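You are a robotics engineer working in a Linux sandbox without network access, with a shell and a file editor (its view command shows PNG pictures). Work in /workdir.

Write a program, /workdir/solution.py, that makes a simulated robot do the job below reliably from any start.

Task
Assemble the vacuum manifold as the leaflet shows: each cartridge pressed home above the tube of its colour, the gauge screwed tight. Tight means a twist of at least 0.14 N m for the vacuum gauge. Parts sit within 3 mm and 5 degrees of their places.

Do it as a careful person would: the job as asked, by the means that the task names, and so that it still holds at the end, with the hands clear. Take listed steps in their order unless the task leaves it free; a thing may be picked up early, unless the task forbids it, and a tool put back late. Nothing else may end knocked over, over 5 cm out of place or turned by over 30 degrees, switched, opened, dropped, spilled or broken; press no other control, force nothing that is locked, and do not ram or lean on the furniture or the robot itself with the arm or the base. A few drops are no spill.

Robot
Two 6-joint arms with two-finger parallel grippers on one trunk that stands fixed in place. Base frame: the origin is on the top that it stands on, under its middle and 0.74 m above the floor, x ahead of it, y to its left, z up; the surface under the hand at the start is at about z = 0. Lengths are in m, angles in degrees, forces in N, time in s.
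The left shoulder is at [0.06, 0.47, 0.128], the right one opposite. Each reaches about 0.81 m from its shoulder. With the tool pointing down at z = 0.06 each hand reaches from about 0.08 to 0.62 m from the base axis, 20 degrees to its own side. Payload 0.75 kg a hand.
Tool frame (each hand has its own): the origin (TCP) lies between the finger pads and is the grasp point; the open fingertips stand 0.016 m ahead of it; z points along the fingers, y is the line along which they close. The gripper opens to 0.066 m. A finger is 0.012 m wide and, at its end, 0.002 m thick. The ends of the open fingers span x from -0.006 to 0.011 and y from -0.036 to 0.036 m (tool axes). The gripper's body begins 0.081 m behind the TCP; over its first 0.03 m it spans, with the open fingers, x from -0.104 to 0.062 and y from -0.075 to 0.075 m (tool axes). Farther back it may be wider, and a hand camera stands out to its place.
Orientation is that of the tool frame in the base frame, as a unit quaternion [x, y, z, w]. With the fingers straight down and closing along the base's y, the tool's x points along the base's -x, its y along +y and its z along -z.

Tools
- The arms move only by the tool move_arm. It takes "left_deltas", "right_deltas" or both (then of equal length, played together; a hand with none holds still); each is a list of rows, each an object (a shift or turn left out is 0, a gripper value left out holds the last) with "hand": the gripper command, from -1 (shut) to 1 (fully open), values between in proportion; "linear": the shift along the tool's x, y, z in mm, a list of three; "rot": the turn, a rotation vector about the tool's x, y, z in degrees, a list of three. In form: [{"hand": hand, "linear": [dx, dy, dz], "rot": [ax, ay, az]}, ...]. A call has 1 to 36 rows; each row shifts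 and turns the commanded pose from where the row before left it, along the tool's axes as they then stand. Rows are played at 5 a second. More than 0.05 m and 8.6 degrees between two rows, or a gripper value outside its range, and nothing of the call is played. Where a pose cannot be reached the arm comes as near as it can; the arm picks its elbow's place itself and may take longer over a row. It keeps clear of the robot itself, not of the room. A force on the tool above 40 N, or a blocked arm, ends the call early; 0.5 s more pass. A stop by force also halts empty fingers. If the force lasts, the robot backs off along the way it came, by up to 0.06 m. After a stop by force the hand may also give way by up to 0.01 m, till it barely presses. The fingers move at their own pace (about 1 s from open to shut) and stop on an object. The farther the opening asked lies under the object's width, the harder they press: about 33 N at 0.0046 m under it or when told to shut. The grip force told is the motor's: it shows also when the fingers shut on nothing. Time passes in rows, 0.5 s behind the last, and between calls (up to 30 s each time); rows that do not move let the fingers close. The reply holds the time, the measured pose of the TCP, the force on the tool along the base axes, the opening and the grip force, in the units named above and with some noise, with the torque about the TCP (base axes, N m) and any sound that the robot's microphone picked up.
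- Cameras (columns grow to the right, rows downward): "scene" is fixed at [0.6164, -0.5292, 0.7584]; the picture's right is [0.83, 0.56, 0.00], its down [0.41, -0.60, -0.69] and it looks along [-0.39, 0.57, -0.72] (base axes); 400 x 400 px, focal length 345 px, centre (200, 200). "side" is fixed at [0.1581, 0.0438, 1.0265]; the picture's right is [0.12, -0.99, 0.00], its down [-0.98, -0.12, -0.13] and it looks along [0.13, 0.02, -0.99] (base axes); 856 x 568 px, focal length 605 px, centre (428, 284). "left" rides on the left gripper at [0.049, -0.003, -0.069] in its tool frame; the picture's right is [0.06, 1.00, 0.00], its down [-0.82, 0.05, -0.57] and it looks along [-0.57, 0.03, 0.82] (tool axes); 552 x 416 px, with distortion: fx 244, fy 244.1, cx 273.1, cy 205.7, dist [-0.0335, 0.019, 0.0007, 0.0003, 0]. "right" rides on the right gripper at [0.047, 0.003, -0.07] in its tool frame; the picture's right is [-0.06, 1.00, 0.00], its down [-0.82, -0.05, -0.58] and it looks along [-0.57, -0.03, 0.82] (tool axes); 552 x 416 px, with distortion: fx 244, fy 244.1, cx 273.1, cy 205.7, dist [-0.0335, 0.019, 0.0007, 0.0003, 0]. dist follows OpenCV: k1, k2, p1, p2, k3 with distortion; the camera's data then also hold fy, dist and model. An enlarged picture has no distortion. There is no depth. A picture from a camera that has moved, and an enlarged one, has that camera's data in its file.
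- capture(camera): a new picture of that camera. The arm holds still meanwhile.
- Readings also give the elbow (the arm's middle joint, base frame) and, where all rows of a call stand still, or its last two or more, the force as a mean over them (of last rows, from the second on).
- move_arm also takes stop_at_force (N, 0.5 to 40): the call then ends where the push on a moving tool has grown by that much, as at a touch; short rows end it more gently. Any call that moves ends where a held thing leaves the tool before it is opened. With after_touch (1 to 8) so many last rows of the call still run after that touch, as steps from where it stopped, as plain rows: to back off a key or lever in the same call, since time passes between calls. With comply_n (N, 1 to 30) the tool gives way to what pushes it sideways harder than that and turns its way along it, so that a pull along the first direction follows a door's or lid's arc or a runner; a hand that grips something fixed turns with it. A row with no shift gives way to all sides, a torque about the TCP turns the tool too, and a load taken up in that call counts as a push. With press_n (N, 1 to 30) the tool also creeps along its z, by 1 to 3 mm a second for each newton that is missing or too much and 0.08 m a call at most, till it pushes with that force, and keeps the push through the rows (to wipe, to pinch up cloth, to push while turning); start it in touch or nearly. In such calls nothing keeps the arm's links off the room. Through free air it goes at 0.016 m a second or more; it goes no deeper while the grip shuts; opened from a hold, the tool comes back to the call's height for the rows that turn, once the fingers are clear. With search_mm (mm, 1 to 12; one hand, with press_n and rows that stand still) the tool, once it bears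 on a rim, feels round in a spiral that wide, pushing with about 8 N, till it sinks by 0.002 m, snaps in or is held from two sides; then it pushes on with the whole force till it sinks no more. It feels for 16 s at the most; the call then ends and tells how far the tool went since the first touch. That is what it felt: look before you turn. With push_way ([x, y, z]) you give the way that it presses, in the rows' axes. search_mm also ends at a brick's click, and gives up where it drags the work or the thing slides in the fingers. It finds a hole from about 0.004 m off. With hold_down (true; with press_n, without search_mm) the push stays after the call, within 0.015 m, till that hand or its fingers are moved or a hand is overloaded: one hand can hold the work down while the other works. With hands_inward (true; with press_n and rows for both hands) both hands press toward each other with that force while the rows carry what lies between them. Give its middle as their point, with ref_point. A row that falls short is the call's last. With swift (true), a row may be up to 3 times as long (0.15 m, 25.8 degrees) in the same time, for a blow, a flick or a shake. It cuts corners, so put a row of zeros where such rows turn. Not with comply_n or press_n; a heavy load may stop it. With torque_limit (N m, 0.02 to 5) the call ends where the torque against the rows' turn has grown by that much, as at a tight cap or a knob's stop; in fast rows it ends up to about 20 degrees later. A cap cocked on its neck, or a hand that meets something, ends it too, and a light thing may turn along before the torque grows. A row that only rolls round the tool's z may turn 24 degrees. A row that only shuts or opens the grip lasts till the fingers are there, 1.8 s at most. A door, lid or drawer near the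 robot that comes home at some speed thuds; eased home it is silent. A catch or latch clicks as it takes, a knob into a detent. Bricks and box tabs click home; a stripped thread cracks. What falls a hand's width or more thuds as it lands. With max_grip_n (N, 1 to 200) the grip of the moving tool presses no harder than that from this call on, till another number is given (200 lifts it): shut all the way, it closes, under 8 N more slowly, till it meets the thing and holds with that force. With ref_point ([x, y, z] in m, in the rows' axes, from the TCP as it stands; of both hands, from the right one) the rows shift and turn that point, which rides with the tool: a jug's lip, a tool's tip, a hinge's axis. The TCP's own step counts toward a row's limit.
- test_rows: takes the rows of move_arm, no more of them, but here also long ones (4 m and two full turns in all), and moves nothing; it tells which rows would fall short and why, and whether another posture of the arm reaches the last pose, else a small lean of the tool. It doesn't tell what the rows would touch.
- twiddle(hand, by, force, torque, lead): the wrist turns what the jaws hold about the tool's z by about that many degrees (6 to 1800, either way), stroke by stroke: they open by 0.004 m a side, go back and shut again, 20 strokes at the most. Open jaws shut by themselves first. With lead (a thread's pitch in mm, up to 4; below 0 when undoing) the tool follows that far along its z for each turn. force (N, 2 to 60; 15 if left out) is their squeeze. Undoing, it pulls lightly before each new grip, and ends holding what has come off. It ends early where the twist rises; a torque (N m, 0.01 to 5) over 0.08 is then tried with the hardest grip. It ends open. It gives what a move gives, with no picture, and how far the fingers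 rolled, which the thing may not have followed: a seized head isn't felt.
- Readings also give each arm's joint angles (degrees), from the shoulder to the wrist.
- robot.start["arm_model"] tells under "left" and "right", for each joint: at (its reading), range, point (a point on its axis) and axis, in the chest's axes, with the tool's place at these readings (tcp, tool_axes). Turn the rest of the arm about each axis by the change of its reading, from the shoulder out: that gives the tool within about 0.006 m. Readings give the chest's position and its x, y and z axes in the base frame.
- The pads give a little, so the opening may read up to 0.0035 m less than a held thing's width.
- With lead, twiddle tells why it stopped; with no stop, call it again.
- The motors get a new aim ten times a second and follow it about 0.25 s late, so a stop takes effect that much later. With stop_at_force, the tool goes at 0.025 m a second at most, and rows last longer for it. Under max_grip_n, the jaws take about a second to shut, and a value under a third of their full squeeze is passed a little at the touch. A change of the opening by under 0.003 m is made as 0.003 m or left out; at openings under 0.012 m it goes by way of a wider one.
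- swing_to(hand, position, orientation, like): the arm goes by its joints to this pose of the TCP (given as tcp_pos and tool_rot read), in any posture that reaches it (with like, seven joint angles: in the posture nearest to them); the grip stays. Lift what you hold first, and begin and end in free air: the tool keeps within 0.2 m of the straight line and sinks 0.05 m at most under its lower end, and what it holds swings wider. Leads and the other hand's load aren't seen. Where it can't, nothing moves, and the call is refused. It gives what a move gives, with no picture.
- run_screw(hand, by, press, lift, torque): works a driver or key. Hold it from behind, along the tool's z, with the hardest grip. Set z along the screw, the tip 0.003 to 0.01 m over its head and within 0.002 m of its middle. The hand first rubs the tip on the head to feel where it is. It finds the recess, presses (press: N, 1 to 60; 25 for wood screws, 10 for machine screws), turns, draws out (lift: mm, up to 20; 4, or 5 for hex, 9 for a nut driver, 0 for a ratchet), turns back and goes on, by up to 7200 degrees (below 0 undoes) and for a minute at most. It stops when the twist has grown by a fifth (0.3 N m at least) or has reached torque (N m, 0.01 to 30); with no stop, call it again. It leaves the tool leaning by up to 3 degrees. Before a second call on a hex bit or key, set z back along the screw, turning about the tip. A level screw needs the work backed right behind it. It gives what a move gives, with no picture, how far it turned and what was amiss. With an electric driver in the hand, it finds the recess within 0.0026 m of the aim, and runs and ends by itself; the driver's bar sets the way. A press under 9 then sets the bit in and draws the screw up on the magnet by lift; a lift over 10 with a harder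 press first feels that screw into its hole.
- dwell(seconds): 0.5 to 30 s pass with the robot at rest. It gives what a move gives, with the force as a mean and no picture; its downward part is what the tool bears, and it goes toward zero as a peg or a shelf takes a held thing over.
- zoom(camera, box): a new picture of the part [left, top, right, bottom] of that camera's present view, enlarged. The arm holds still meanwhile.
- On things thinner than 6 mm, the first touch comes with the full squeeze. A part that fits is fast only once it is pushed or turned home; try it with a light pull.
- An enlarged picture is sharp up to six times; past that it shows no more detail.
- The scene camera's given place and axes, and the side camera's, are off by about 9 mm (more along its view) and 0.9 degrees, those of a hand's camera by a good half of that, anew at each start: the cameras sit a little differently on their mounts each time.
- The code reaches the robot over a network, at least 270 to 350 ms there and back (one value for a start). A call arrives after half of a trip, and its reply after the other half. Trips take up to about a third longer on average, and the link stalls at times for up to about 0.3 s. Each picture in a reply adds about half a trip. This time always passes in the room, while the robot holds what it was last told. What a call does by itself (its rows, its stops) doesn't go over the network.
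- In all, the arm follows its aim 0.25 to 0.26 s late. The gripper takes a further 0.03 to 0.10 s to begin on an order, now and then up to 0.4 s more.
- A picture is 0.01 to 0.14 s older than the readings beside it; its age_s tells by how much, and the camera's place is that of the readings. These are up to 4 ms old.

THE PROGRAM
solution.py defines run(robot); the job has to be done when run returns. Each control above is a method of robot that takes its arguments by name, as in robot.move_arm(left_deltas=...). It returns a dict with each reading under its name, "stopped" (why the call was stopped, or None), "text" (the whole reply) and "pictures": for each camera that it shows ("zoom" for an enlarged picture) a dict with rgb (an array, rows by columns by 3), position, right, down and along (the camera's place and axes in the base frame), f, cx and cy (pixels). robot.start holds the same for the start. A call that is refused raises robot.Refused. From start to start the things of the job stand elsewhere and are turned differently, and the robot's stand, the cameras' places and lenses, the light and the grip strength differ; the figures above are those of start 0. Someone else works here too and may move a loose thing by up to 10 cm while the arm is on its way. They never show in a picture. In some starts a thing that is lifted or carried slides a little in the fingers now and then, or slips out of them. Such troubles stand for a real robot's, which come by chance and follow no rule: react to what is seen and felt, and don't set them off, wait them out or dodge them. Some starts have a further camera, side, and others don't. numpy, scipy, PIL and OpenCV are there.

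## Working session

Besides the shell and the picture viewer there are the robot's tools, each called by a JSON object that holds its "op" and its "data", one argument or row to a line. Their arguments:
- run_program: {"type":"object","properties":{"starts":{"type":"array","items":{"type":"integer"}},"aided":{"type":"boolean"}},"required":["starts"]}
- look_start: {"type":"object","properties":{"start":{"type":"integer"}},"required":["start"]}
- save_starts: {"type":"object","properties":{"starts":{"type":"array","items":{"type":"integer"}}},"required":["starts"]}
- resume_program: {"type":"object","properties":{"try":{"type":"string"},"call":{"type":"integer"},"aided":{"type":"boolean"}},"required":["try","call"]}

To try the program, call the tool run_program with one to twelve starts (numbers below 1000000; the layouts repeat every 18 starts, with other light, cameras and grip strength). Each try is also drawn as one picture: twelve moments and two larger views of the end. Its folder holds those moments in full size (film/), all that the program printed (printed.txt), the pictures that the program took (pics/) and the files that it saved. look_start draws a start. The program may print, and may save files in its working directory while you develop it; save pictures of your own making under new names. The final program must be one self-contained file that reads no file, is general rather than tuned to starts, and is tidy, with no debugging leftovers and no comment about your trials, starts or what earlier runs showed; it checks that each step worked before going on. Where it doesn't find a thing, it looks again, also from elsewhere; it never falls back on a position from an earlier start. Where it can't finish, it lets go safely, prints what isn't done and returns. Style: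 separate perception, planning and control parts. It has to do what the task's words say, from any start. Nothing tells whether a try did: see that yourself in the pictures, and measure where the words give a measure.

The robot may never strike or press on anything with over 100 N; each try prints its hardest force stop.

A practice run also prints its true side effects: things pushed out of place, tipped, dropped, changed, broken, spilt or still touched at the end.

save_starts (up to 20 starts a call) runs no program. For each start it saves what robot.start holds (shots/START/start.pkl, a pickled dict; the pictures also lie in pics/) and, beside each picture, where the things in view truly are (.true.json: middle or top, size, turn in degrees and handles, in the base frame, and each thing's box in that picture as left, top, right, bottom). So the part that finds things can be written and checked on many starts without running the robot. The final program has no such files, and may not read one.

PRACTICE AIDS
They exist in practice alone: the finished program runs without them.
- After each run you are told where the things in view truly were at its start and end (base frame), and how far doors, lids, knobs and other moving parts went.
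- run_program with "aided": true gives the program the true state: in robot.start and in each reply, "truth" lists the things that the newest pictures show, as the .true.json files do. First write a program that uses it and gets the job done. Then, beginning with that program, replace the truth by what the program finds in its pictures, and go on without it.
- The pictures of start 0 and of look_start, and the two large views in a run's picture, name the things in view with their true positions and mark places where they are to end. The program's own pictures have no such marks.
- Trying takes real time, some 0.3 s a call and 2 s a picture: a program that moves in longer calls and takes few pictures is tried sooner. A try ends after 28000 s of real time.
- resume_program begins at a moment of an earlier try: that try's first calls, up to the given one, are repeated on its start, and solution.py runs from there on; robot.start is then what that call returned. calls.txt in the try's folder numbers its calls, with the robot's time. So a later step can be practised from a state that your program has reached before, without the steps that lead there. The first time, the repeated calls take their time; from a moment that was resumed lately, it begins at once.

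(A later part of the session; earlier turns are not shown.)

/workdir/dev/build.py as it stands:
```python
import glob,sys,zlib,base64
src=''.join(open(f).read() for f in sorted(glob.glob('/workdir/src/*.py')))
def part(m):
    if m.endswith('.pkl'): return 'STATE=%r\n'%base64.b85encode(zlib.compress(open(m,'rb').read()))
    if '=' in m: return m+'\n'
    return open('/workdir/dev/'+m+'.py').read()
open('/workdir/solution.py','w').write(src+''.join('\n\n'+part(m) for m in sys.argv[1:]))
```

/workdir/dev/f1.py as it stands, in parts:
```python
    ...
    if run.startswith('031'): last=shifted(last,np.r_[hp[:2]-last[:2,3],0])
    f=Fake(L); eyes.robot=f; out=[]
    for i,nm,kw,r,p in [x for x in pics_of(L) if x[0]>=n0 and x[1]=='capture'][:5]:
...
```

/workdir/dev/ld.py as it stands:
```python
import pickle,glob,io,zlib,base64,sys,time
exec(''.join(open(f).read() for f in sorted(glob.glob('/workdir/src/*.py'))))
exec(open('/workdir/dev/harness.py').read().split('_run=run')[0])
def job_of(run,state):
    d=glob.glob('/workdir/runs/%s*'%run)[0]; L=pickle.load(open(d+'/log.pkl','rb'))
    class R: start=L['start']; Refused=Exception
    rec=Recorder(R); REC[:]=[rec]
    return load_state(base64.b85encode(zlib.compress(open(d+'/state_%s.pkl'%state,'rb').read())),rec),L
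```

```bash
cd /workdir; cat src/h_control.py src/i_scout.py
```

```text
# =============================================================================
# Control: moving a soft arm with friction in its joints to where it is meant to be
# =============================================================================

class Arm:
    """Each joint's command leads the joint by its friction and, in contact, by a strain. Where the
    arm comes to rest also scatters, so only a part of each miss is put down to the command."""

    STIFFNESS = np.array([43, 215, 190, 10, 37, 10])

    def __init__(self, robot, world, hand):
        self.robot, self.world, self.hand = robot, world, hand
        self.rested_at = hand.posture.reading
        self.lead, self.strain, self.scatter = np.zeros((3, 6))
        self.reply, self.heard = None, ""

    def call(self, **arguments):
        """Moves the arm, takes in the readings, and notices a lost load. False if the move ended early."""
        try:
            self.reply = reply = self.robot.move_arm(**arguments)
        except self.robot.Refused as refusal:
            raise Trouble(f"a move was refused ({refusal})")
        self.heard += str(reply.get("heard", ""))
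        for hand in self.world.hands:
            hand.read(tool_pose(reply, hand.name))
            hand.gap = reply[hand.name + "_finger_gap"]
        loads = filter(None, map(self.world.held_by, self.world.hands))
        lost = next((load for load in loads if load.parent.gap < load.width - 5 * MM), None)
        stopped = reply["stopped"] or "hand out of reach" in reply["text"]
        if stopped or lost:
            self.rested_at = self.hand.posture.reading
            self.lead, self.strain, self.scatter = -self.friction(self.rested_at)[0], np.zeros(6), np.zeros(6)
        if lost:
            lost.lose()
            raise Trouble(f"the {lost.name} slipped out of the fingers")
        return not stopped

    def rows(self, rows, **limits):
        return all(self.call(**{self.hand.name + "_deltas": rows[first:first + 36]}, **limits)
                   for first in range(0, len(rows), 36))

    def can_follow(self, path):
        """Asks the robot whether it would keep clear of itself along a path."""
        picks = np.linspace(0, len(path) - 1, 30).round().astype(int)
        poses = [self.hand.kinematics.forward(self.hand.reading_for(q)) for q in path[picks]]
        rows = [row_between(A, B) for A, B in zip(poses, poses[1:])]
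        try:
            return "would fall short" not in self.robot.test_rows(**{self.hand.name + "_deltas": rows})["text"]
        except self.robot.Refused:
            return False

    def friction(self, q):
        """The middle and half the width of the band in which each joint's command can lie without moving it."""
        load = self.hand.kinematics.gravity(q)[1]
        return (np.array([0, -0.12 * load, 0, 0, 0, 0]) * DEG,
                np.array([0.12, 0.1 + 0.08 * abs(load), 0.3, 0.13, 0.2, 0.12]) * DEG)

    def strain_for(self, force, point):
        """The strain with which the hand exerts this force at a point, and no torque about it."""
        wrench = np.r_[force, np.cross(point - self.hand.pose()[:3, 3], force)]
        return self.hand.kinematics.jacobian(self.hand.joints()).T @ wrench / self.STIFFNESS

    def follow(self, path, pace=1.0, gap=None, strain=None, **limits):
        """Plays a path of joint angles from where the arm is. A move into contact names the strain
        to end with; any other move lets the strain go. False if the move was stopped."""
        kinematics, here = self.hand.kinematics, self.rested_at
        readings = np.array([self.hand.posture.reading] + [self.hand.reading_for(q) for q in self.timed(path, pace)])
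        strains = np.linspace(self.strain, np.zeros(6) if strain is None else strain, len(readings))
        commands = [kinematics.forward(here + self.friction(here)[0] + self.lead + self.strain - self.scatter)]
        self.lead = self.lead + here - readings[0]
        for before, q, self.strain in zip(readings, readings[1:], strains[1:]):
            middle, width = self.friction(q)
            self.lead = np.clip(self.lead + 8 * (q - before), -width, width)
            commands.append(kinematics.forward(q + middle + self.lead + self.strain))
        rows = [row for A, B in zip(commands, commands[1:]) for row in rows_between(A, B)] + [{}, {}]
        if gap is not None:
            rows[0]["hand"] = grip_value(gap)
        self.rested_at, self.scatter = readings[-1], np.zeros(6)
        if not self.rows(rows, **limits):
            return False
        self.rested_at = self.hand.posture.reading
        if strain is None:
            self.scatter = 0.4 * (self.rested_at - readings[-1])
        else:
            self.strain = self.strain + readings[-1] - self.rested_at
        return True

    def timed(self, path, pace):
        """One posture for each row, easing in and out."""
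        poses = [self.hand.kinematics.forward(q) for q in path]
        lengths = [max(*(np.array(apart(A, B)) / (0.042, 7.5 * DEG)), np.abs(a - b).max() / (9 * DEG), 1e-6)
                   for A, B, a, b in zip(poses, poses[1:], path, path[1:])]
        way = np.r_[0, np.cumsum(lengths)]
        count = int(way[-1] / pace) + 3
        speeds = np.minimum(np.minimum(np.arange(count), np.arange(count)[::-1]) + 1, 3)
        marks = way[-1] * np.cumsum(speeds) / speeds.sum()
        return np.column_stack([np.interp(marks, way, joint) for joint in np.transpose(path)])

    def line_to(self, T):
        unwobble = inverse(self.hand.wobble())
        return straight(self.hand, self.hand.pose() @ unwobble, T @ unwobble)

    def slide(self, T, pace=0.4, **options):
        """Moves the tool in a straight line. False if the move was stopped."""
        path = self.line_to(T)
        if path is None:
            raise Trouble("the way is out of reach")
        return self.follow(path, pace, **options)

    def settle(self, T, tolerance, slack):
        """Corrects the tool's place until it is within the tolerance sideways and within the slack in height."""
        for _ in range(3):
            miss, angle = self.hand.pose()[:3, 3] - T[:3, 3], apart(self.hand.pose(), T)[1]
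            if np.linalg.norm(miss[:2]) < tolerance and abs(miss[2]) < slack and angle < 1 * DEG:
                return
            self.slide(T)

    def back_off(self, shift):
        """Shifts the hand in a straight line by this much, or as far as the arm can."""
        for share in (1, 0.8, 0.6, 0.4, 0.2):
            T = shifted(self.hand.pose(), shift * share)
            if self.line_to(T) is not None and self.hand.kinematics.solve(T)[2] > 22 * DEG:
                self.slide(T)
                return

    def grip(self, gap, **limits):
        self.rows([{"hand": grip_value(gap)}], **limits)


class Body:
    """Both arms, of which one at a time travels through free air."""

    def __init__(self, robot, world):
        self.world, self.arms = world, {hand: Arm(robot, world, hand) for hand in world.hands}
        self.keep_out = []

    def park(self, hand):
        if np.abs(hand.joints() - parked(hand)).max() > 5 * DEG:
            self.move(hand, parked(hand))

    def travel(self, hand, goal, gap=None):
        """Takes one arm to a posture, with the other arm out of the way."""
        self.park(self.world.other(hand))
        self.move(hand, goal, gap)

    def obstacles(self, hand):
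        load = self.world.held_by(self.world.other(hand))
        return joined([self.world.solids(), *self.keep_out, *([load.solids()] if load else ())])

    def route(self, room, goal, gap):
        paths = itertools.islice(room.routes(room.hand.joints(), goal, gap), 6)
        return next(filter(self.arms[room.hand].can_follow, paths), None)

    def move(self, hand, goal, gap=None):
        if goal is None:
            raise Trouble(f"the {hand.name} arm does not reach")
        load, widest = self.world.held_by(hand), max(hand.gap, gap or 0)
        room = Room(self.world, hand, self.obstacles(hand), load and load.shape.placed(load.placement.local()),
                    beside=[self.world.other(hand).joints()])
        path = self.route(room, goal, widest)
        if path is None:
            self.arms[hand].back_off(0.06 * EZ)
            path = self.route(room, goal, widest)
        if path is None:
            raise Trouble(f"there is no free way for the {hand.name} arm")
        hand.wobbles = ()
        if not self.arms[hand].follow(path, pace=0.7 if load else 1.0, gap=gap):
            raise Trouble(f"the {hand.name} arm was stopped on its way")


def grip_value(gap):
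    return float(np.clip(2 * gap / FULL_GAP - 1, -1, 1))


def row_between(A, B):
    twist = twist_of(inverse(A) @ B)
    return {"linear": (twist[:3] / MM).tolist(), "rot": (twist[3:] / DEG).tolist()}


def rows_between(A, B):
    count = int(max(np.array(apart(A, B)) / (0.048, 8.3 * DEG))) + 1
    poses = [between(A, B, share) for share in np.linspace(0, 1, count + 1)]
    return [row_between(a, b) for a, b in zip(poses, poses[1:])]


# =============================================================================
# Looking around: the first survey, closer views, and the search for what is lost
# =============================================================================

# Joint angles from which a hand camera overlooks its half of the table, well above all things.
OVERLOOKS = np.array([[25, -19, 87, 32, 75, 108], [-2, -35, 110, 48, 92, 76], [67, -13, 74, -14, 96, 28],
                      [46, -28, 88, -32, 108, -101], [109, -23, 91, -38, 93, -161]]) * DEG
MORE_OVERLOOKS = np.array([[75, -14, 82, -32, 86, -130], [37, -28, 88, 32, 107, 103],
                           [62, -25, 96, 13, 69, 120]]) * DEG
LEVELS, TILTS = np.array([6, 20, 32, 56, 80, 110]) * MM, np.array([0, 25, 45, 68, 90, 180]) * DEG
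UNSURVEYED = box((60, 900), 650, (0, 110), ANY) + box((430, 900), 450, (0, 265), ANY)


class Scout:
    def __init__(self, eyes, body):
        self.eyes, self.body, self.world = eyes, body, eyes.world
        self.rng = np.random.default_rng(0)

    def look(self, hand, things, close_on=None):
        """Takes a picture from where the hand is and fits these things to it."""
        shot = self.eyes.shoot(hand, close_on)
        self.eyes.track_all(shot, things)
        return shot

    def free_hands(self):
        return [hand for hand in self.world.hands if not self.world.held_by(hand)]

    def go_to_view(self, solids, hidden_by, distances, slant, earlier):
        """Takes a free hand to a new viewpoint on some solids, and gives that hand."""
        views = [(*viewpoint(Room(self.world, hand, self.body.obstacles(hand)), solids, hidden_by, distances,
                             slant, earlier, self.rng), hand) for hand in self.free_hands()]
        _, posture, hand = min(views, key=lambda view: view[0])
        self.body.travel(hand, posture, FULL_GAP)
        earlier.append(apply(hand.pose(), hand.mount.T[:3, 3]))
        return hand

    def overlook(self, postures):
        for hand in self.free_hands():
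            for posture in postures:
                self.body.travel(hand, posture, FULL_GAP)
                yield self.eyes.shoot(hand)

    def survey(self, large, small):
        """Finds the things that lie about, the large ones first. Gives the pictures."""
        shots, self.body.keep_out = [], [UNSURVEYED]
        for postures in (OVERLOOKS, MORE_OVERLOOKS):
            shots += self.overlook(postures)
            for wanted in (large, large + small):
                for shot in shots:
                    for thing in wanted:
                        self.eyes.track(shot, thing)
                    for thing in wanted:
                        if not thing.known():
                            self.eyes.discover(shot, thing, thing.rests[:1])
            if all(thing.known() for thing in large + small):
                break
        self.body.keep_out = []
        return shots

    def verify(self, thing):
        """Looks at a thing from new viewpoints until it is seen. If it isn't, it is lost."""
        earlier = []
        for slant in (20, 35, 35):
            hand = self.go_to_view(thing.solids(), self.world.solids(thing), (0.16, 0.3), slant * DEG, earlier)
            if thing in self.look(hand, thing.family(), close_on=thing.solids()).seen:
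                return
        thing.lose()

    def inspect(self, things):
        """Looks at things that stand together, and again at each one that does not show."""
        solids = joined([thing.solids() for thing in things])
        hand = self.go_to_view(solids, self.world.solids(*things), (0.22, 0.35), 45 * DEG, [])
        seen = self.look(hand, things[0].family() + things, close_on=solids).seen
        for thing in things:
            if thing not in seen:
                self.verify(thing)

    def search_views(self, thing):
        """Pictures from around the place where a thing was last, then of the whole table."""
        if thing.last_pose is not None:
            around, earlier = box(90, 90, (0, 10), ANY).placed(flat_pose(*thing.last_pose[:2, 3], 0)), []
            for slant in (15, 25, 25):
                yield self.eyes.shoot(self.go_to_view(around, self.world.solids(), (0.26, 0.4), slant * DEG, earlier))
        yield from self.overlook(np.vstack([OVERLOOKS, MORE_OVERLOOKS]))

    def find(self, thing, sites):
        """Searches the table, and these sites, for a lost thing."""
        for hand in self.world.hands:
            if hand.pose()[2, 3] < 0.15:
                self.body.arms[hand].back_off(EZ * (0.16 - hand.pose()[2, 3]))
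        height = np.ptp(thing.shape.corners()[:, 2]) / MM
        self.body.keep_out = [box((60, 900), 650, (0, min(height, 110)), ANY)]
        try:
            for shot in self.search_views(thing):
                self.eyes.track_all(shot, [other for other in self.world.things if other.parent is None])
                if self.recognise(shot, thing, sites):
                    self.verify(thing)
                    if thing.known():
                        return
        finally:
            self.body.keep_out = []
        raise Trouble(f"the {thing.name} cannot be found")

    def recognise(self, shot, thing, sites):
        """Whether a lost thing shows on the table, at one of these sites, or propped on something where it fell."""
        places = [(site.parent, Placement(site.local, spread_of((2, 2, 4), 3))) for site in sites if site.parent.known()]
        if self.eyes.discover(shot, thing, thing.rests) or self.eyes.choose(shot, thing, places):
            return True
        if thing.last_pose is None or not thing.grasps:
            return False
        tilted = [turn(EY * tilt) for tilt in TILTS] if thing.is_round else thing.rests
        rests = [shifted(T, (*thing.last_pose[:2, 3], level - thing.shape.placed(T).surface()[:, 2].min()))
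                 for T in tilted for level in LEVELS]
        return self.eyes.discover(shot, thing, rests, 0.2, PROPPED)
```

```bash
cd /workdir; cat src/j_handling.py
```

```text
# =============================================================================
# Handling: taking a thing, putting it in its place, and screwing it in
# =============================================================================

IN_HAND, SLID_IN_HAND = spread_of((2, 0.4, 2), (0.8, 3, 0.8)), spread_of((7, 1, 7), (5, 12, 2))


class Handling:
    """One hand at work on one thing."""

    def __init__(self, scout, hand, thing):
        self.scout, self.world, self.body = scout, scout.world, scout.body
        self.hand, self.arm, self.thing = hand, scout.body.arms[hand], thing

    def look(self, close=True):
        return self.scout.look(self.hand, self.thing.family(), self.thing.solids() if close else None)

    def approach(self, access, blind=False):
        """Brings the open fingers to just before the thing. False if it does not show on the way."""
        thing, arm = self.thing, self.arm
        self.body.travel(self.hand, self.hand.kinematics.solve(access.tool(thing.pose(), STANDOFF)), access.opening)
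        if not (self.look(close=False).seen or self.look().seen or blind):
            return False
        arm.slide(access.tool(thing.pose(), 22 * MM))
        if not (self.look().seen or blind):
            arm.slide(access.tool(thing.pose(), STANDOFF))
            return False
        return True

    def reach(self, access):
        """Brings the open fingers round the thing. If it does not show, it is first looked at from elsewhere."""
        thing, arm, before = self.thing, self.arm, self.thing.pose()
        if not self.approach(access):
            self.scout.verify(thing.family()[0])
            if not thing.known() or apart(before, thing.pose())[0] > 8 * MM:
                raise Trouble(f"the {thing.name} is not where it was")
            self.approach(access, blind=True)
        arm.settle(access.tool(thing.pose(), 20 * MM), 1.6 * MM, 6 * MM)
        arm.slide(access.tool(thing.pose()), pace=0.2)
        arm.settle(access.tool(thing.pose()), 1.6 * MM, 1.8 * MM)
        if apart(self.hand.pose(), access.tool(thing.pose()))[0] > 4 * MM:
            self.give_up(access, f"the fingers did not get round the {thing.name}")

    def close(self, access, force=200):
        self.arm.grip(0, max_grip_n=force)
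        if not -4 * MM < self.hand.gap - access.grasp.width < 2 * MM:
            self.give_up(access, f"the fingers did not close on the {self.thing.name}")

    def leave(self, access):
        if self.arm.strain.any():
            self.arm.slide(self.hand.pose())
        self.arm.grip(access.opening)
        self.arm.back_off(access.way * STANDOFF)

    def give_up(self, access, reason):
        self.thing.failed_grips.append(access.tool(self.thing.pose()))
        self.leave(access)
        self.thing.loosen(spread_of(4, 3))
        self.scout.verify(self.thing)
        raise Trouble(reason)

    def take(self, access):
        """Grips the thing and lifts it clear. The pads square it up along the line on which they close."""
        thing, hand = self.thing, self.hand
        self.reach(access)
        self.close(access)
        lift = HOVER + lift_from(thing, Site(thing.parent, thing.placement.local()))
        planned = inverse(turn(EZ * access.spin) @ access.grasp.T)
        off = twist_of(inverse(hand.pose()) @ thing.pose() @ inverse(planned)) * [1, 0, 1, 0, 1, 0]
        thing.put(hand, step(off) @ planned, IN_HAND, pivot=PAD)
        thing.width = access.grasp.width
        self.arm.back_off(EZ * (lift + 3 * MM))
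        self.check_hold()

    def check_hold(self):
        """Sees how the thing sits in the fingers now. It may have slid, or swung about the pads."""
        thing, hand, eyes = self.thing, self.hand, self.scout.eyes
        thing.loosen(IN_HAND)
        held = pose(-PAD) @ thing.placement.local()
        swung = [(hand, Placement(pose(PAD) @ turn(EY * swing * DEG) @ held, SLID_IN_HAND, PAD))
                 for swing in sorted(range(-100, 101, 20), key=abs)]
        if not eyes.choose(eyes.shoot(hand, thing.solids()), thing, [(hand, thing.placement), swung[0]], eyes.GOOD_FIT):
            eyes.choose(eyes.shoot(hand), thing, swung)


class Placing(Handling):
    """Puts a held thing on a site. Where the hand's own camera cannot tell well enough how the two
    are lined up, the other hand watches from the side."""

    def __init__(self, scout, thing, site):
        super().__init__(scout, thing.parent, thing)
        self.site, self.stop = site, Stop(self.world, thing, site, taking=False)
        self.landmarks = [] if site.parent is None else site.parent.family() + [
            other for other in self.world.things if other.known() and site.parent in other.family()[:-1]]
        self.watcher, self.viewpoints = None, []
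        self.plan()

    def plan(self):
        self.held = self.thing.placement.local()
        self.access = self.stop.access(self.hand, Grasp(inverse(self.held), self.thing.width))

    def tool(self, height, aim=(0, 0, 0)):
        seat = self.site.pose() @ pose(aim) @ turn(EZ * self.access.spin)
        return shifted(seat @ inverse(self.thing.placement.local()), EZ * height)

    def height(self):
        return self.thing.pose()[2, 3] - self.site.pose()[2, 3]

    def run(self):
        if self.access is None:
            raise Trouble(f"the {self.thing.name} cannot be put in its place as it is held")
        self.hover()
        if self.site.parent:
            self.insert()
        if self.site.snaps:
            self.press()
        else:
            self.lower()
        self.release()

    def hover(self):
        """Carries the thing to above its site, and makes sure that the site is still there."""
        self.body.travel(self.hand, self.hand.kinematics.solve(self.tool(self.stop.lift + 6 * MM)))
        self.keep_plan()
        seen = self.scout.look(self.hand, self.landmarks).seen
        while self.landmarks and not seen.intersection(self.landmarks):
            if len(self.viewpoints) == 3:
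                self.landmarks[0].lose()
                raise Trouble(f"the {self.landmarks[0].name} is not where it was")
            seen = self.watch()

    def keep_plan(self):
        """Looks at the hold, and plans anew if it has changed."""
        self.check_hold()
        slid, turned = apart(self.held @ pose(self.thing.middle), self.thing.placement.local() @ pose(self.thing.middle))
        if slid > 3 * MM or turned > 4 * DEG and not self.thing.is_round or angle_between(
                self.held[:3, 2], self.thing.placement.local()[:3, 2]) > 4 * DEG:
            self.arm.back_off(EZ * max(self.stop.lift + 0.015 - self.height(), 0.005))
            self.plan()
            if self.access is None:
                raise Trouble(f"the {self.thing.name} has shifted in the fingers")
            self.body.move(self.hand, self.hand.kinematics.solve(self.tool(self.stop.lift + 6 * MM)))

    def scene(self):
        """The thing where it is, and where it will enter."""
        if self.site.parent and not self.thing.is_round:
            return self.thing.solids() + self.site.parent.solids()
        return self.thing.solids() + self.thing.shape.placed(shifted(self.site.pose(), EZ * (self.site.depth - 0.015)))

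    def watch(self):
        """Takes the other hand to a new view from the side. Gives the things that it sees."""
        watcher, kinematics = self.world.other(self.hand), self.hand.kinematics
        postures = [kinematics.solve(T) for T in (self.tool(0), shifted(self.tool(0), self.access.way * STANDOFF))]
        room = Room(self.world, watcher, self.body.obstacles(watcher),
                    beside=[self.hand.joints()] + [q for q in postures if q is not None])
        own = apply(self.hand.pose(), self.hand.mount.T[:3, 3])
        hidden_by = self.world.solids(*self.landmarks[:1])
        distances, slant = ((0.2, 0.4), 55 * DEG) if self.thing.is_round else ((0.25, 0.45), 45 * DEG)
        _, posture = viewpoint(room, self.scene(), hidden_by, distances, slant, [own, *self.viewpoints], self.scout.rng)
        self.body.move(watcher, posture, FULL_GAP)
        self.watcher = watcher
        self.viewpoints.append(apply(watcher.pose(), watcher.mount.T[:3, 3]))
        return self.scout.look(watcher, [*self.landmarks, self.thing]).seen

    def observe(self):
        """Looks closely with each camera at hand. True if the thing itself was seen."""
        cameras = [self.hand, self.watcher] if self.watcher else [self.hand]
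        things = [*self.landmarks, self.thing]
        return any([self.thing in self.scout.look(camera, things, self.scene()).seen for camera in cameras])

    def doubt(self):
        """How uncertain it is where the thing's foot is over its site, at the worst end."""
        covariance = self.world.expect(self.site.parent.chain(), self.thing.chain())[1]
        swing = 0 if self.thing.is_round else covariance[5, 5] * self.thing.shape.halves.max() ** 2
        return np.sqrt(eigvalsh(covariance[:2, :2])[-1] + swing)

    def insert(self):
        """Tries the mouth lightly until the thing is in it, aiming a little elsewhere after each miss."""
        above, misses = self.site.depth + 7 * MM, []
        while len(misses) < 10:
            aim = next_aim([inverse(self.site.pose()) @ follow(chain)[0] for chain in misses])
            self.line_up(above, aim, views=min(len(misses) // 2 + bool(misses or self.site.snaps), 4))
            self.arm.heard = ""
            self.go_down(max(self.site.depth - 11 * MM, self.access.height), aim)
            self.thing.loosen(IN_HAND)
            if not self.observe():
                self.check_hold()
            if self.is_in():
                return
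            misses.append(self.thing.chain())
            self.arm.back_off(EZ * (above + self.thing.slope() - self.height()))
            self.keep_plan()
        raise Trouble(f"the {self.thing.name} does not go in")

    def line_up(self, height, aim, views):
        """Holds the thing over its site, with at least so many side views, and more while in doubt."""
        if self.height() > height + 15 * MM:
            self.arm.settle(self.tool(self.height()), 2 * MM, 5 * MM)
        self.arm.slide(self.tool(height, aim))
        seen = self.observe()
        while len(self.viewpoints) < max(views, 3 * (not seen), int(min(self.doubt() / (0.42 * MM), 2))):
            self.watch()
            seen |= self.observe()
        if not seen:
            raise Trouble(f"the {self.thing.name} does not show in the fingers")
        self.arm.settle(self.tool(height - 2 * MM, aim), 1.1 * MM, 4 * MM)

    def is_in(self):
        return self.height() + self.thing.slope() < 0.98 * self.site.depth - 2 * MM or "snap" in self.arm.heard

    def go_down(self, height, aim=(0, 0, 0)):
        """Lowers the thing to a height; to its seat, till it bears on it."""
        self.arm.slide(self.tool(height, aim), pace=0.2, strain=0)
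        if height == 0:
            self.arm.slide(self.tool(0, aim), strain=self.arm.strain_for(-3 * EZ, self.site.pose()[:3, 3]))

    def lower(self):
        """Lowers the thing in stages to where it is let go, unless it is held up on the way."""
        way = self.height() - self.access.height
        for height in self.access.height + np.arange(np.ceil((way - 4 * MM) / 0.03))[::-1] * 0.028:
            self.go_down(height)
            if self.height() > height + 11 * MM:
                self.arm.back_off(EZ * (self.stop.lift - self.height()))
                raise Trouble(f"the {self.thing.name} is held up on its way down")

    def press(self):
        """Pushes straight down along the thing, ever harder, until it snaps home."""
        for force in (6, 10, 14, 18, 22, 26):
            if "snap" in self.arm.heard:
                break
            self.arm.slide(self.tool(0), strain=self.arm.strain_for(-EZ * force, self.site.pose()[:3, 3]))
            self.thing.loosen(IN_HAND)
            self.observe()

    def release(self):
        """Lets go, backs away and sees where the thing has come to rest."""
        thing, site = self.thing, self.site
        if self.arm.strain.any():
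            self.arm.slide(self.tool(self.height()) if site.snaps else self.hand.pose())
        spread = spread_of((2, 2, 3), 2.5) if site.parent else spread_of((4, 4, 0.5), (2, 2, 8))
        thing.put(site.parent, site.local @ turn(EZ * self.access.spin), spread)
        self.leave(self.access)
        if not self.observe():
            self.scout.verify(thing)


class Screwing(Handling):
    """Screws an upright thing in, stroke by stroke, until the twist says that it is tight."""

    PITCH = 1.35 * MM

    def __init__(self, scout, thing, stroke):
        super().__init__(scout, stroke.access.hand, thing)
        self.stroke, self.access = stroke, stroke.access

    def run(self):
        self.reach(self.access)
        turned, tight, snug = 0.0, False, False
        while not tight and turned < 5 * 2 * np.pi:
            self.close(self.access, 200 if snug else 20)
            start = self.hand.pose()
            if snug:
                tight, snug = self.tighten(), False
            else:
                snug = not self.turn(self.stroke.angle, 1.0, torque_limit=0.1)
            angle = abs(rotation_vector(self.hand.pose()[:3, :3] @ start[:3, :3].T)[2])
            turned += max(angle, 20 * DEG)
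            self.arm.grip(self.access.opening, max_grip_n=200)
            sunk = shifted(self.thing.placement.local(), -EZ * self.PITCH * angle / (2 * np.pi))
            self.thing.put(self.thing.parent, sunk, spread_of((0.3, 0.3, 0.6), 0.6))
            if not tight:
                self.turn(-angle, 1.0)
                self.look()
                self.arm.settle(self.access.tool(self.thing.pose()), 1.6 * MM, 2.5 * MM)
        self.leave(self.access)
        self.thing.family()[0].loosen(NUDGED)
        self.look(close=False)
        self.look()
        return tight

    def turn(self, angle, pace, **limits):
        path = self.stroke.path(angle, sink=max(angle, 0) * self.PITCH / (2 * np.pi))
        if path is None:
            self.give_up(self.access, "the stroke is out of reach")
        return self.arm.follow(path, pace, **limits)

    def tighten(self):
        """Turns on bit by bit while the seal gives way. True if the twist has been well above what counts as tight."""
        firm = 0
        for _ in range(14):
            self.turn(2 * DEG, 0.4)
            twist = self.arm.reply[self.hand.name + "_ft_torque"][2]
            firm += twist > 0.19
            if twist > 0.38 and firm > 1 or firm == 8:
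                return True
        return False
```

```bash
cd /workdir; cat src/k_job.py; cat dev/harness.py; cat dev/drops.py; cat dev/p1.py
```

```text
# =============================================================================
# The job, in the leaflet's order: rack, tubes, lid, gauge, cartridges
# =============================================================================

COLOUR_NAMES = {RED: "red", YELLOW: "yellow", BLUE: "blue"}


def lying(radius, middle, slope=0.0):
    """A round thing on its side: its axis rises by the slope and is `radius` high at `middle` (mm)."""
    return pose((0, 0, radius * MM), rotation(EY * (90 - slope) * DEG)) @ pose((0, 0, -middle * MM))


def on_side(height, roll):
    return pose((0, 0, height * MM), rotation(EX * roll * DEG))


def at(x, y, z):
    return pose(np.array([x, y, z]) * MM)


class Job:
    ATTEMPTS = 10

    def __init__(self, robot):
        self.tank, self.stand = Thing("tank", TANK), Thing("stand", STAND)
        self.rack = Thing("rack", RACK, [np.eye(4), on_side(21.5, 90), on_side(21.5, -90)], RACK_GRASPS)
        self.lid = Thing("lid", LID, grasps=LID_GRASPS)
        self.leaflet = Thing("leaflet", LEAFLET, exactness=0.1)
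        self.gauge = Thing("gauge", GAUGE, [lying(3.8, 0, 40), lying(21, 28), lying(0, 38, -90)], GAUGE_GRASPS,
                           is_round=True)
        self.tubes = {colour: Thing(name + " tube", tube_shape(colour), [lying(8, 50)], TUBE_GRASPS, is_round=True)
                      for colour, name in COLOUR_NAMES.items()}
        self.cartridges = {colour: Thing(name + " cartridge", cartridge_shape(colour), [lying(9, 36, 2.6)],
                                         CARTRIDGE_GRASPS, is_round=True) for colour, name in COLOUR_NAMES.items()}
        self.sites = {
            self.rack: Site(self.tank, at(0, 0, 14.3), depth=92 * MM, fall=6 * MM),
            **{self.tubes[c]: Site(self.rack, at(x, 0, 5), depth=41 * MM, fall=24 * MM) for c, x in PLACES.items()},
            self.lid: Site(self.tank, at(0, 0, 100), depth=6 * MM),
            self.gauge: Site(self.lid, at(SOCKET_X, 0, 26), depth=6 * MM),
            **{self.cartridges[c]: Site(self.lid, at(x, 0, 21.5), depth=9.6 * MM, snaps=True) for c, x in PLACES.items()}}
        self.screwed_in = Site(self.lid, at(SOCKET_X, 0, 22))
        self.stand_sites, self.done = {}, []
        self.world = World([Hand(name, robot.start) for name in ("left", "right")], [
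            self.lid, self.stand, self.rack, self.tank, *self.cartridges.values(), self.gauge, *self.tubes.values(),
            self.leaflet])
        self.body = Body(robot, self.world)
        self.scout = Scout(Eyes(robot, self.world), self.body)

    def survey(self):
        shots = self.scout.survey([self.lid, self.stand, self.rack, self.tank],
                                  [self.leaflet, *self.cartridges.values()])
        for thing in (self.stand, self.tank, self.rack, self.lid):
            self.locate(thing)
        self.read_stand(shots)

    def read_stand(self, shots):
        """Puts the gauge and the tubes on the stand, the tubes in the order that the pictures support best."""
        slots = [Site(self.stand, at(x, y, 4), depth=28 * MM, fall=10 * MM) for x, y in STAND_SLOTS]
        bands = [tube_shape(RED)[1:2].placed(slot.pose()) for slot in slots]
        seen = [[self.scout.eyes.hues(shot, band, self.world.solids()) for shot in shots] for band in bands]
        order = max(itertools.permutations(PLACES),
                    key=lambda order: sum(hues[colour] for colour, row in zip(order, seen) for hues in row))
        self.stand_sites = {self.tubes[colour]: slot for colour, slot in zip(order, slots)}
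        self.stand_sites[self.gauge] = Site(self.stand, at(75, 0, 21), depth=11 * MM)
        for thing, site in self.stand_sites.items():
            thing.put(self.stand, site.local, spread_of(1.2, 1.5))

    def locate(self, thing):
        """Searches for whatever is lost of a thing and of what it rests on."""
        for member in thing.family():
            if member.placement is None:
                sites = [sites[member] for sites in (self.stand_sites, self.sites) if member in sites]
                self.scout.find(member, sites)

    def relays(self, thing):
        if thing in self.stand_sites and self.stand.known():
            yield self.stand_sites[thing]
        yield from free_sites(self.world, thing, self.scout.rng)

    def put_aside(self, thing):
        for site in itertools.islice(self.relays(thing), 300):
            placing = Placing(self.scout, thing, site)
            if placing.access and placing.access.cost < 2:
                return placing.run()
        raise Trouble(f"there is no place to put the {thing.name} down")

    def bring(self, thing):
        """Works on a thing until it is seen to sit in its place."""
        site, troubles = self.sites[thing], []
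        while len(troubles) < self.ATTEMPTS:
            try:
                self.locate(site.parent)
                self.locate(thing)
                if site.holds(thing):
                    return
                self.transfer(thing, site)
                if not site.holds(thing):
                    troubles.append(f"the {thing.name} does not sit in its place")
            except Trouble as trouble:
                troubles.append(str(trouble))
        raise Trouble(troubles[-1])

    def transfer(self, thing, site):
        if not isinstance(thing.parent, Hand):
            plan = plan_transfer(self.world, thing, site, self.relays(thing))
            if plan is None:
                self.scout.verify(thing)
                raise Trouble(f"no hand can bring the {thing.name} to its place")
            _, access, site = plan
            Handling(self.scout, access.hand, thing).take(access)
        try:
            Placing(self.scout, thing, site).run()
        except Trouble:
            if isinstance(thing.parent, Hand) and self.tank.known():
                self.put_aside(thing)
            raise

    def screw_in_gauge(self):
        reason = "the gauge does not get tight"
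        for _ in range(3):
            try:
                self.locate(self.gauge)
                if self.gauge.parent is not self.lid:
                    self.bring(self.gauge)
                stroke = plan_stroke(self.world, self.gauge)
                if stroke and Screwing(self.scout, self.gauge, stroke).run() and self.screwed_in.holds(self.gauge):
                    return
            except Trouble as trouble:
                reason = str(trouble)
        raise Trouble(reason)

    def assemble(self):
        self.survey()
        for thing in self.sites:
            self.bring(thing)
            if thing is self.gauge:
                self.screw_in_gauge()
            self.done.append(thing)
        self.check_cartridges()

    def check_cartridges(self):
        """A last look, for a cartridge may have been disturbed while its neighbour went in."""
        self.scout.inspect(list(self.cartridges.values()))
        loose = [thing for thing in self.cartridges.values() if not self.sites[thing].holds(thing)]
        self.done = [thing for thing in self.done if thing not in loose]
        for thing in loose:
            self.bring(thing)
            self.done.append(thing)

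    def withdraw(self):
        """Puts down whatever is held and takes both hands away."""
        for hand in self.world.hands:
            with contextlib.suppress(Trouble):
                if self.world.held_by(hand):
                    self.put_aside(self.world.held_by(hand))
        for hand in self.world.hands * 2:
            with contextlib.suppress(Trouble):
                self.body.park(hand)


def run(robot):
    job = Job(robot)
    try:
        job.assemble()
        print("The manifold is assembled.")
    except Trouble as trouble:
        left = ", ".join(thing.name for thing in job.sites if thing not in job.done)
        print(f"Stopped because {trouble}. Not done: {left}.")
    finally:
        job.withdraw()
import pickle, time, traceback, io, zlib, base64
np.set_printoptions(precision=1,suppress=True,linewidth=190)
class Recorder:
    def __init__(self, robot):
        self._r=robot; self.start=robot.start; self.Refused=robot.Refused; self.log=[]; self.notes=[]; self.last=robot.start; self.truth={}
    def __getattr__(self, name):
        def f(**kw):
            r=getattr(self._r,name)(**kw); self.last=r if 'time_s' in r else self.last
            c=dict(r); c['pictures']={k:dict(p,rgb=cv2.imencode('.png',p['rgb'])[1]) for k,p in (r.get('pictures') or {}).items()}
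            self.log.append((name,kw,c)); self.truth.update({t['name']:t for t in r.get('truth') or []})
            if r.get('stopped'): say('   STOPPED:',str(r['stopped'])[:110])
            if r.get('heard'): say('   HEARD',r['heard'])
            return r
        return f
    def save(self):
        pickle.dump(dict(start=self.start,log=self.log,notes=self.notes),open('log.pkl','wb'))
        open('notes.txt','w').write('\n'.join(SAID)+'\n')
SAID=[]; REC=[]; QUIET=[True]
def say(*a):
    SAID.append('%3d '%(len(REC[0].log) if REC else 0)+' '.join(str(x) for x in a))
def mmdeg(T):
    t=twist_of(T); return '%s %s'%(t[:3]/MM,t[3:]/DEG)
def wrapm(cls,name,after=None,before=None):
    orig=getattr(cls,name)
    def f(self,*a,**k):
        b=before(self,*a,**k) if before else None
        r=orig(self,*a,**k)
        if after: after(self,r,b,*a,**k)
        return r
    setattr(cls,name,f)
def _trouble(self,*a): Exception.__init__(self,*a); say('TROUBLE',*a)
Trouble.__init__=_trouble
wrapm(Arm,'follow',before=lambda s,*a,**k:s.hand.posture.reading,
      after=lambda s,ok,q0,path,*a,**k:s.robot.notes.append(('move',s.hand.name,q0,s.hand.reading_for(path[-1]),s.hand.posture.reading,s.lead.copy(),ok,s.strain.copy(),len(s.robot.log))))
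def _slid(s,ok,b,T,*a,**k):
    n=s.hand.name; say('  slide %.0f: off'%(b/MM),(s.hand.pose()[:3,3]-T[:3,3])/MM,'%.1f°'%(apart(s.hand.pose(),T)[1]/DEG),'F',np.array(s.reply[n+'_contact_force']))
wrapm(Arm,'slide',before=lambda s,T,*a,**k:apart(s.hand.pose(),T)[0],after=_slid)
wrapm(Arm,'grip',after=lambda s,r,b,gap,**k:say('  grip %.0f -> %.1f'%(gap/MM,s.hand.gap/MM),s.reply[s.hand.name+'_grip_force']))
wrapm(Screwing,'turn',before=lambda s,*a,**k:s.hand.pose(),after=lambda s,r,b,angle,*a,**k:say('  turn %.0f: %.0f'%(angle/DEG,apart(b,s.hand.pose())[1]/DEG),'tq',s.arm.reply[s.hand.name+'_ft_torque'],tru('gauge'),tru('tank')))
_fit=fit_shape; LASTFIT=[None]
def fit_shape(*a,**k):
    LASTFIT[0]=_fit(*a,**k); return LASTFIT[0]
def _tracked(s,ok,b,shot,thing,*a):
    if QUIET[0] or b is None: return
    T=s.world.expect(shot.camera,thing.chain())[0]; f=LASTFIT[0]; R=shot.pose()[:3,:3]
    if ok: say('  %s see'%shot.hand.name[0],thing.name,'q%.2f n%d'%(f.quality,f.count),'moved',R@(apply(T,thing.middle)-apply(b,thing.middle))/MM,R@b[:3,:3]@twist_of(inverse(b)@T)[3:]/DEG)
    elif f: say('  %s MISS'%shot.hand.name[0],thing.name,'q%.2f n%d'%(f.quality,f.count))
def _pretrack(s,shot,thing,*a):
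    LASTFIT[0]=None
    return s.world.expect(shot.camera,thing.chain())[0] if thing.known() and thing not in shot.seen else None
wrapm(Eyes,'track',before=_pretrack,after=_tracked)
wrapm(Eyes,'discover',after=lambda s,ok,b,shot,thing,rests,*a:QUIET[0] or say('  discover',thing.name,ok,mmdeg(thing.pose()) if ok else ''))
wrapm(Eyes,'choose',before=lambda s,shot,thing,places,*a:thing.placement and thing.placement.local(),
      after=lambda s,ok,b,shot,thing,places,*a:say('  choose',thing.name,ok and [p[1] for p in places].index(thing.placement),'slid '+mmdeg(inverse(b)@thing.placement.local()) if ok and b is not None else '',tru(thing.name)))
PENDING=[]
def overlay():
    while PENDING:
        eyes,shot,n,poses,balls=PENDING.pop()
        im=cv2.resize(shot.view.rgb,None,fx=2,fy=2,interpolation=cv2.INTER_CUBIC); k=2
        m=cv2.resize(shot.view.clear,None,fx=2,fy=2,interpolation=cv2.INTER_NEAREST); im[cv2.Canny(m*255,50,100)>0]=(255,128,0)
        for th in eyes.world.things if not QUIET[0] else ():
            if th.known():
                T,_=eyes.world.expect(shot.camera,th.chain())
                o=eyes.outliner(shot.view,th,th.pose())(T)
                if len(o):
                    P=apply(T,o.points); px=shot.view.project(P)[P[:,2]>0]
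                    for p in px[shot.view.shows(px)]: cv2.circle(im,tuple((((p+.5)*k-.5)*16).astype(int).tolist()),18,(0,255,255) if th in shot.seen else (255,0,255),-1,cv2.LINE_AA,4)
        cv2.putText(im,'%d %s'%(n,shot.hand.name[0]),(5,30),0,1,(255,255,0),2); cv2.imwrite('v%03d.jpg'%n,im[:,:,::-1],[1,85])
        eyes.robot.notes.append(('shot',n,shot.hand.name,shot.pose(),{th.name:th.pose() for th in eyes.world.things if th.known()},[t.name for t in shot.seen],shot.hand.table_rgb,shot.hand.gap,shot.hand.mount.local(),np.zeros((0,4)),np.packbits(shot.view.clear)))
wrapm(Eyes,'shoot',before=lambda *a,**k:overlay(),after=lambda s,shot,b,*a,**k:PENDING.append((s,shot,len(s.robot.log),0,0)))
wrapm(Arm,'call',before=lambda *a,**k:overlay())
def tru(name):
    for n,t in REC[0].truth.items():
        if all(w in n for w in name.split()): return '%s z%s yaw%s tilt%s'%(t['centre'],t['foot_top_z'],t['yaw'],t['tilt'])
    return ''
def now(): return 't=%.0f'%REC[0].last.get('time_s',0)
def lean(a): return 'lean %.0f'%(np.arcsin(np.clip(a.grasp.T[2,0],-1,1))/DEG if a.grasp.T[2,2]<=0 else np.sign(a.grasp.T[2,0])*180-np.arcsin(a.grasp.T[2,0])/DEG)
wrapm(Handling,'take',before=lambda s,a,**k:say('TAKE',s.hand.name,s.thing.name,now(),lean(a),'open %.0f cost %.1f'%(a.opening/MM,a.cost)))
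wrapm(Placing,'run',before=lambda s:s.access and say('PUT',s.thing.name,'on',s.site.parent and s.site.parent.name,now(),'h %.0f open %.0f cost %.1f'%(s.access.height/MM,s.access.opening/MM,s.access.cost)),
      after=lambda s,r,b:say('PLACED',s.thing.name,off(s) if s.thing.known() else 'LOST',tru(s.thing.name)))
def off(s):
    T=inverse(s.site.pose())@s.thing.pose(); R=s.site.pose()[:3,:3]
    return '%s tilt %s'%(R@T[:3,3]/MM,(R@T[:3,2])[:2]/DEG)
wrapm(Placing,'observe',after=lambda s,r,b:s.site.parent and say('  foot',off(s),'doubt %.2f'%(s.doubt()/MM),tru(s.thing.name)))
wrapm(Placing,'is_in',after=lambda s,r,b:say('  IN' if r else '  NOT IN','%.1f + %.1f'%(s.height()/MM,s.thing.slope()/MM)))
wrapm(Placing,'watch',before=lambda s:say('  WATCH'))
wrapm(Screwing,'run',before=lambda s:say('SCREW',s.hand.name,now(),lean(s.access),'stroke %.0f'%(s.stroke.angle/DEG)),after=lambda s,r,b:say('SCREWED',r,mmdeg(s.thing.placement.local()),tru('gauge'),tru('tank')))
wrapm(Scout,'find',before=lambda s,t,*a:say('FIND',t.name,now()))
wrapm(Scout,'verify',before=lambda s,t,*a:say('VERIFY',t.name,now()))
def save_state(job,name):
    overlay()
    for h in job.world.hands: h.lens.rgb=h.lens.soft=h.lens.tones=None
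    class P(pickle.Pickler):
        def persistent_id(self,o): return 'ROBOT' if o is REC[0] else o.__name__ if isinstance(o,type) and globals().get(o.__name__) is o else None
    for a in job.body.arms.values(): a.reply=None
    with open('state_%s.pkl'%name,'wb') as f: P(f).dump(job)
    say('STATE',name)
def load_state(text,robot):
    class U(pickle.Unpickler):
        def persistent_load(self,n): return robot if n=='ROBOT' else globals()[n]
    job=U(io.BytesIO(zlib.decompress(base64.b85decode(text)))).load(); QUIET[0]=False
    global Hand
    for h in job.world.hands:
        if h.lens.clear is None: h.lens=Hand(h.name,dict(robot.start,arm_model=ARM)).lens if 0 else h.lens; h.lens.clear=np.ones(h.lens.size[::-1],np.uint8)
    H=Hand; Hand=lambda n,s:job.world.hands[n=='right']; fresh=Job(robot); Hand=H
    for a,b in zip(job.world.things,fresh.world.things):
        for k,v in vars(b).items():
            if k in ('shape','grasps','rests') or not hasattr(a,k): setattr(a,k,v)
    for a,b in zip(job.sites.values(),fresh.sites.values()): vars(a).update({k:v for k,v in vars(b).items() if k!='parent'})
    for a,b in [(job,fresh),(job.body,fresh.body),(job.scout,fresh.scout),(job.scout.eyes,fresh.scout.eyes),*zip(job.body.arms.values(),fresh.body.arms.values())]:
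        for k,v in vars(b).items():
            if not hasattr(a,k): setattr(a,k,v)
    for h,a in job.body.arms.items() if robot.start.get('time_s') else ():
        T=tool_pose(robot.start,h.name); h.gap=robot.start[h.name+'_finger_gap']
        if apart(h.kinematics.forward(h.posture.reading),T)[0]>5*MM: h.read(T); h.wobbles=(); a.rested_at=h.posture.reading; a.lead,a.strain,a.scatter=np.zeros((3,6))
    return job
_rows=Arm.rows
def _droprows(s,rows,**k):
    load=s.world.held_by(s.hand); D=globals().get('DROP',{})
    if load and load.name in D and len(rows)>14 and s.hand.pose()[2,3]<0.25:
        i=int(D.pop(load.name)*(len(rows)-8)); rows=[dict(r) for r in rows]; rows=rows[:i+3]+[{'hand':-1}]*5; rows[i]['hand']=grip_value(load.width+0.010); say('PROVOKED DROP',load.name)
    return _rows(s,rows,**k)
Arm.rows=_droprows
wrapm(Job,'survey',after=lambda s,*a,**k:(overlay(),QUIET.__setitem__(0,False),save_state(s,'survey')))
wrapm(Job,'bring',after=lambda s,r,b,th:save_state(s,th.name.replace(' ','_')))
wrapm(Job,'screw_in_gauge',after=lambda s,r,b:save_state(s,'tight'))
_run=run
def run(robot):
    rec=Recorder(robot); REC.append(rec)
    try:
        if 'experiment' in globals(): experiment(load_state(STATE,rec))
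        elif 'STATE' in globals():
            job=load_state(STATE,rec)
            if 'prepare' in globals(): prepare(job)
            try:
                for th in list(job.sites)[len(job.done):]:
                    if th is not job.gauge or not job.screwed_in.holds(th):
                        job.bring(th)
                        if th is job.gauge: job.screw_in_gauge()
                    job.done.append(th)
            except Trouble as t: print(t)
            job.withdraw()
        else: _run(rec)
    except Exception: say(traceback.format_exc()); print(traceback.format_exc()[-400:])
    overlay(); say('END',now()); rec.save()
_run1=run
FAKE={}
def _fake(job_thing,name,rng=np.random.default_rng(5)):
    if name in FAKE:
        root=job_thing.family()[0]; a=FAKE.pop(name); say('FAKE MOVE',root.name)
        root.put(None,shifted(root.pose(),0.08*np.array([np.cos(a),np.sin(a),0])),spread_of(0.5,0.2))
wrapm(Job,'transfer',before=lambda s,th,site:(_fake(site.parent,'put '+th.name),th.parent is s.stand and _fake(th,'take '+th.name)))
def run(robot):
    global DROP
    rng=np.random.default_rng(int(abs(robot.start['left_tcp_pos'][0])*1e4)+SEED)
    c=['red','yellow','blue']
    names=['rack',c[rng.integers(3)]+' tube',c[rng.integers(3)]+' cartridge',('lid','gauge')[rng.integers(2)]]
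    DROP={n:rng.uniform(0,FAR) for n in names}
    if globals().get('FAKES'): FAKE[['put rack','put yellow tube','put lid','take blue tube','take gauge','put red cartridge'][rng.integers(6)]]=rng.uniform(0,6.28)
    print({k:round(v,2) for k,v in DROP.items()},list(FAKE))
    _run1(robot)
def prepare(job):
    job.gauge.lose(); job.cartridges={}; 
    for t in list(job.sites)[6:]: del job.sites[t]
```

```bash
cd /workdir; export OMP_NUM_THREADS=1 OPENBLAS_NUM_THREADS=1; sed -i 's/f=Fake(L); eyes.robot=f;/f=Fake(L); f.log=[]; eyes.robot=f;/' dev/f1.py; python3 dev/build.py harness; (timeout 560 python3 dev/f1.py 0 1 2 > /tmp/f1a.txt 2>&1 &  timeout 560 python3 dev/f1.py 3 4 5 > /tmp/f1b.txt 2>&1; wait); tail -n 8 /tmp/f1a.txt /tmp/f1b.txt
```

```text
==> /tmp/f1a.txt <==
031_start19 gauge tilt 39 | 254 - 7s | 257 - 7s | 260 - 7s | 265 - 5s | 268 - 5s
031_start25 red tube tilt 0 | 128 - 8s | 131 [ 1.1  4.1 -1.2] tilt 2 q0.56 8s | 136 [ -4.2 -26.5 -26.2] tilt 5 q0.79 0s | 152 - 8s | 172 - 8s
031_start26 yellow tube tilt 0 | 145 - 8s | 148 - 8s | 151 [48.1  9.6 -2.4] tilt 178 q0.57 8s | 156 - 7s | 159 - 8s

==> /tmp/f1b.txt <==
031_start27 gauge tilt 0 | 306 - 8s | 309 - 7s | 312 - 8s | 317 - 5s | 320 - 5s
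031_start28 red tube tilt 0 | 107 - 8s | 110 [ 4.7  1.1 -3.4] tilt 0 q0.64 8s | 115 [  8.9 -19.5 -20.3] tilt 3 q0.63 0s | 131 - 7s | 134 - 5s
029_start4 gauge tilt 180 | 267 - 6s | 270 - 4s | 275 - 4s | 280 - 4s | 283 - 4s
```

```bash
cd /workdir; cat dev/m.py; python3 dev/m.py 031_start27 3 0.5 307 310 313 2>&1 | tail -2; ls runs/031_start27 | grep -E 'v3(0|1)'
```

```text
import sys,cv2,numpy as np,glob
d=glob.glob('/workdir/runs/%s*'%sys.argv[1])[0]; cols=int(sys.argv[2]); k=float(sys.argv[3])
ims=[cv2.resize(cv2.imread('%s/v%03d.jpg'%(d,int(n))),None,fx=k,fy=k,interpolation=cv2.INTER_AREA) for n in sys.argv[4:] if glob.glob('%s/v%03d.jpg'%(d,int(n)))]
h=max(i.shape[0] for i in ims);w=max(i.shape[1] for i in ims);rows=-(-len(ims)//cols)
m=np.zeros((h*rows,w*cols,3),np.uint8)
for k,i in enumerate(ims): m[k//cols*h:k//cols*h+i.shape[0],k%cols*w:k%cols*w+i.shape[1]]=i
cv2.imwrite('/workdir/pics/t.png',m)
    h=max(i.shape[0] for i in ims);w=max(i.shape[1] for i in ims);rows=-(-len(ims)//cols)
ValueError: max() iterable argument is empty
v301.jpg
v306.jpg
v309.jpg
v312.jpg
v317.jpg
```

```bash
cd /workdir; python3 dev/m.py 031_start27 2 0.6 306 309 312 317
```

```text
(no output)
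```

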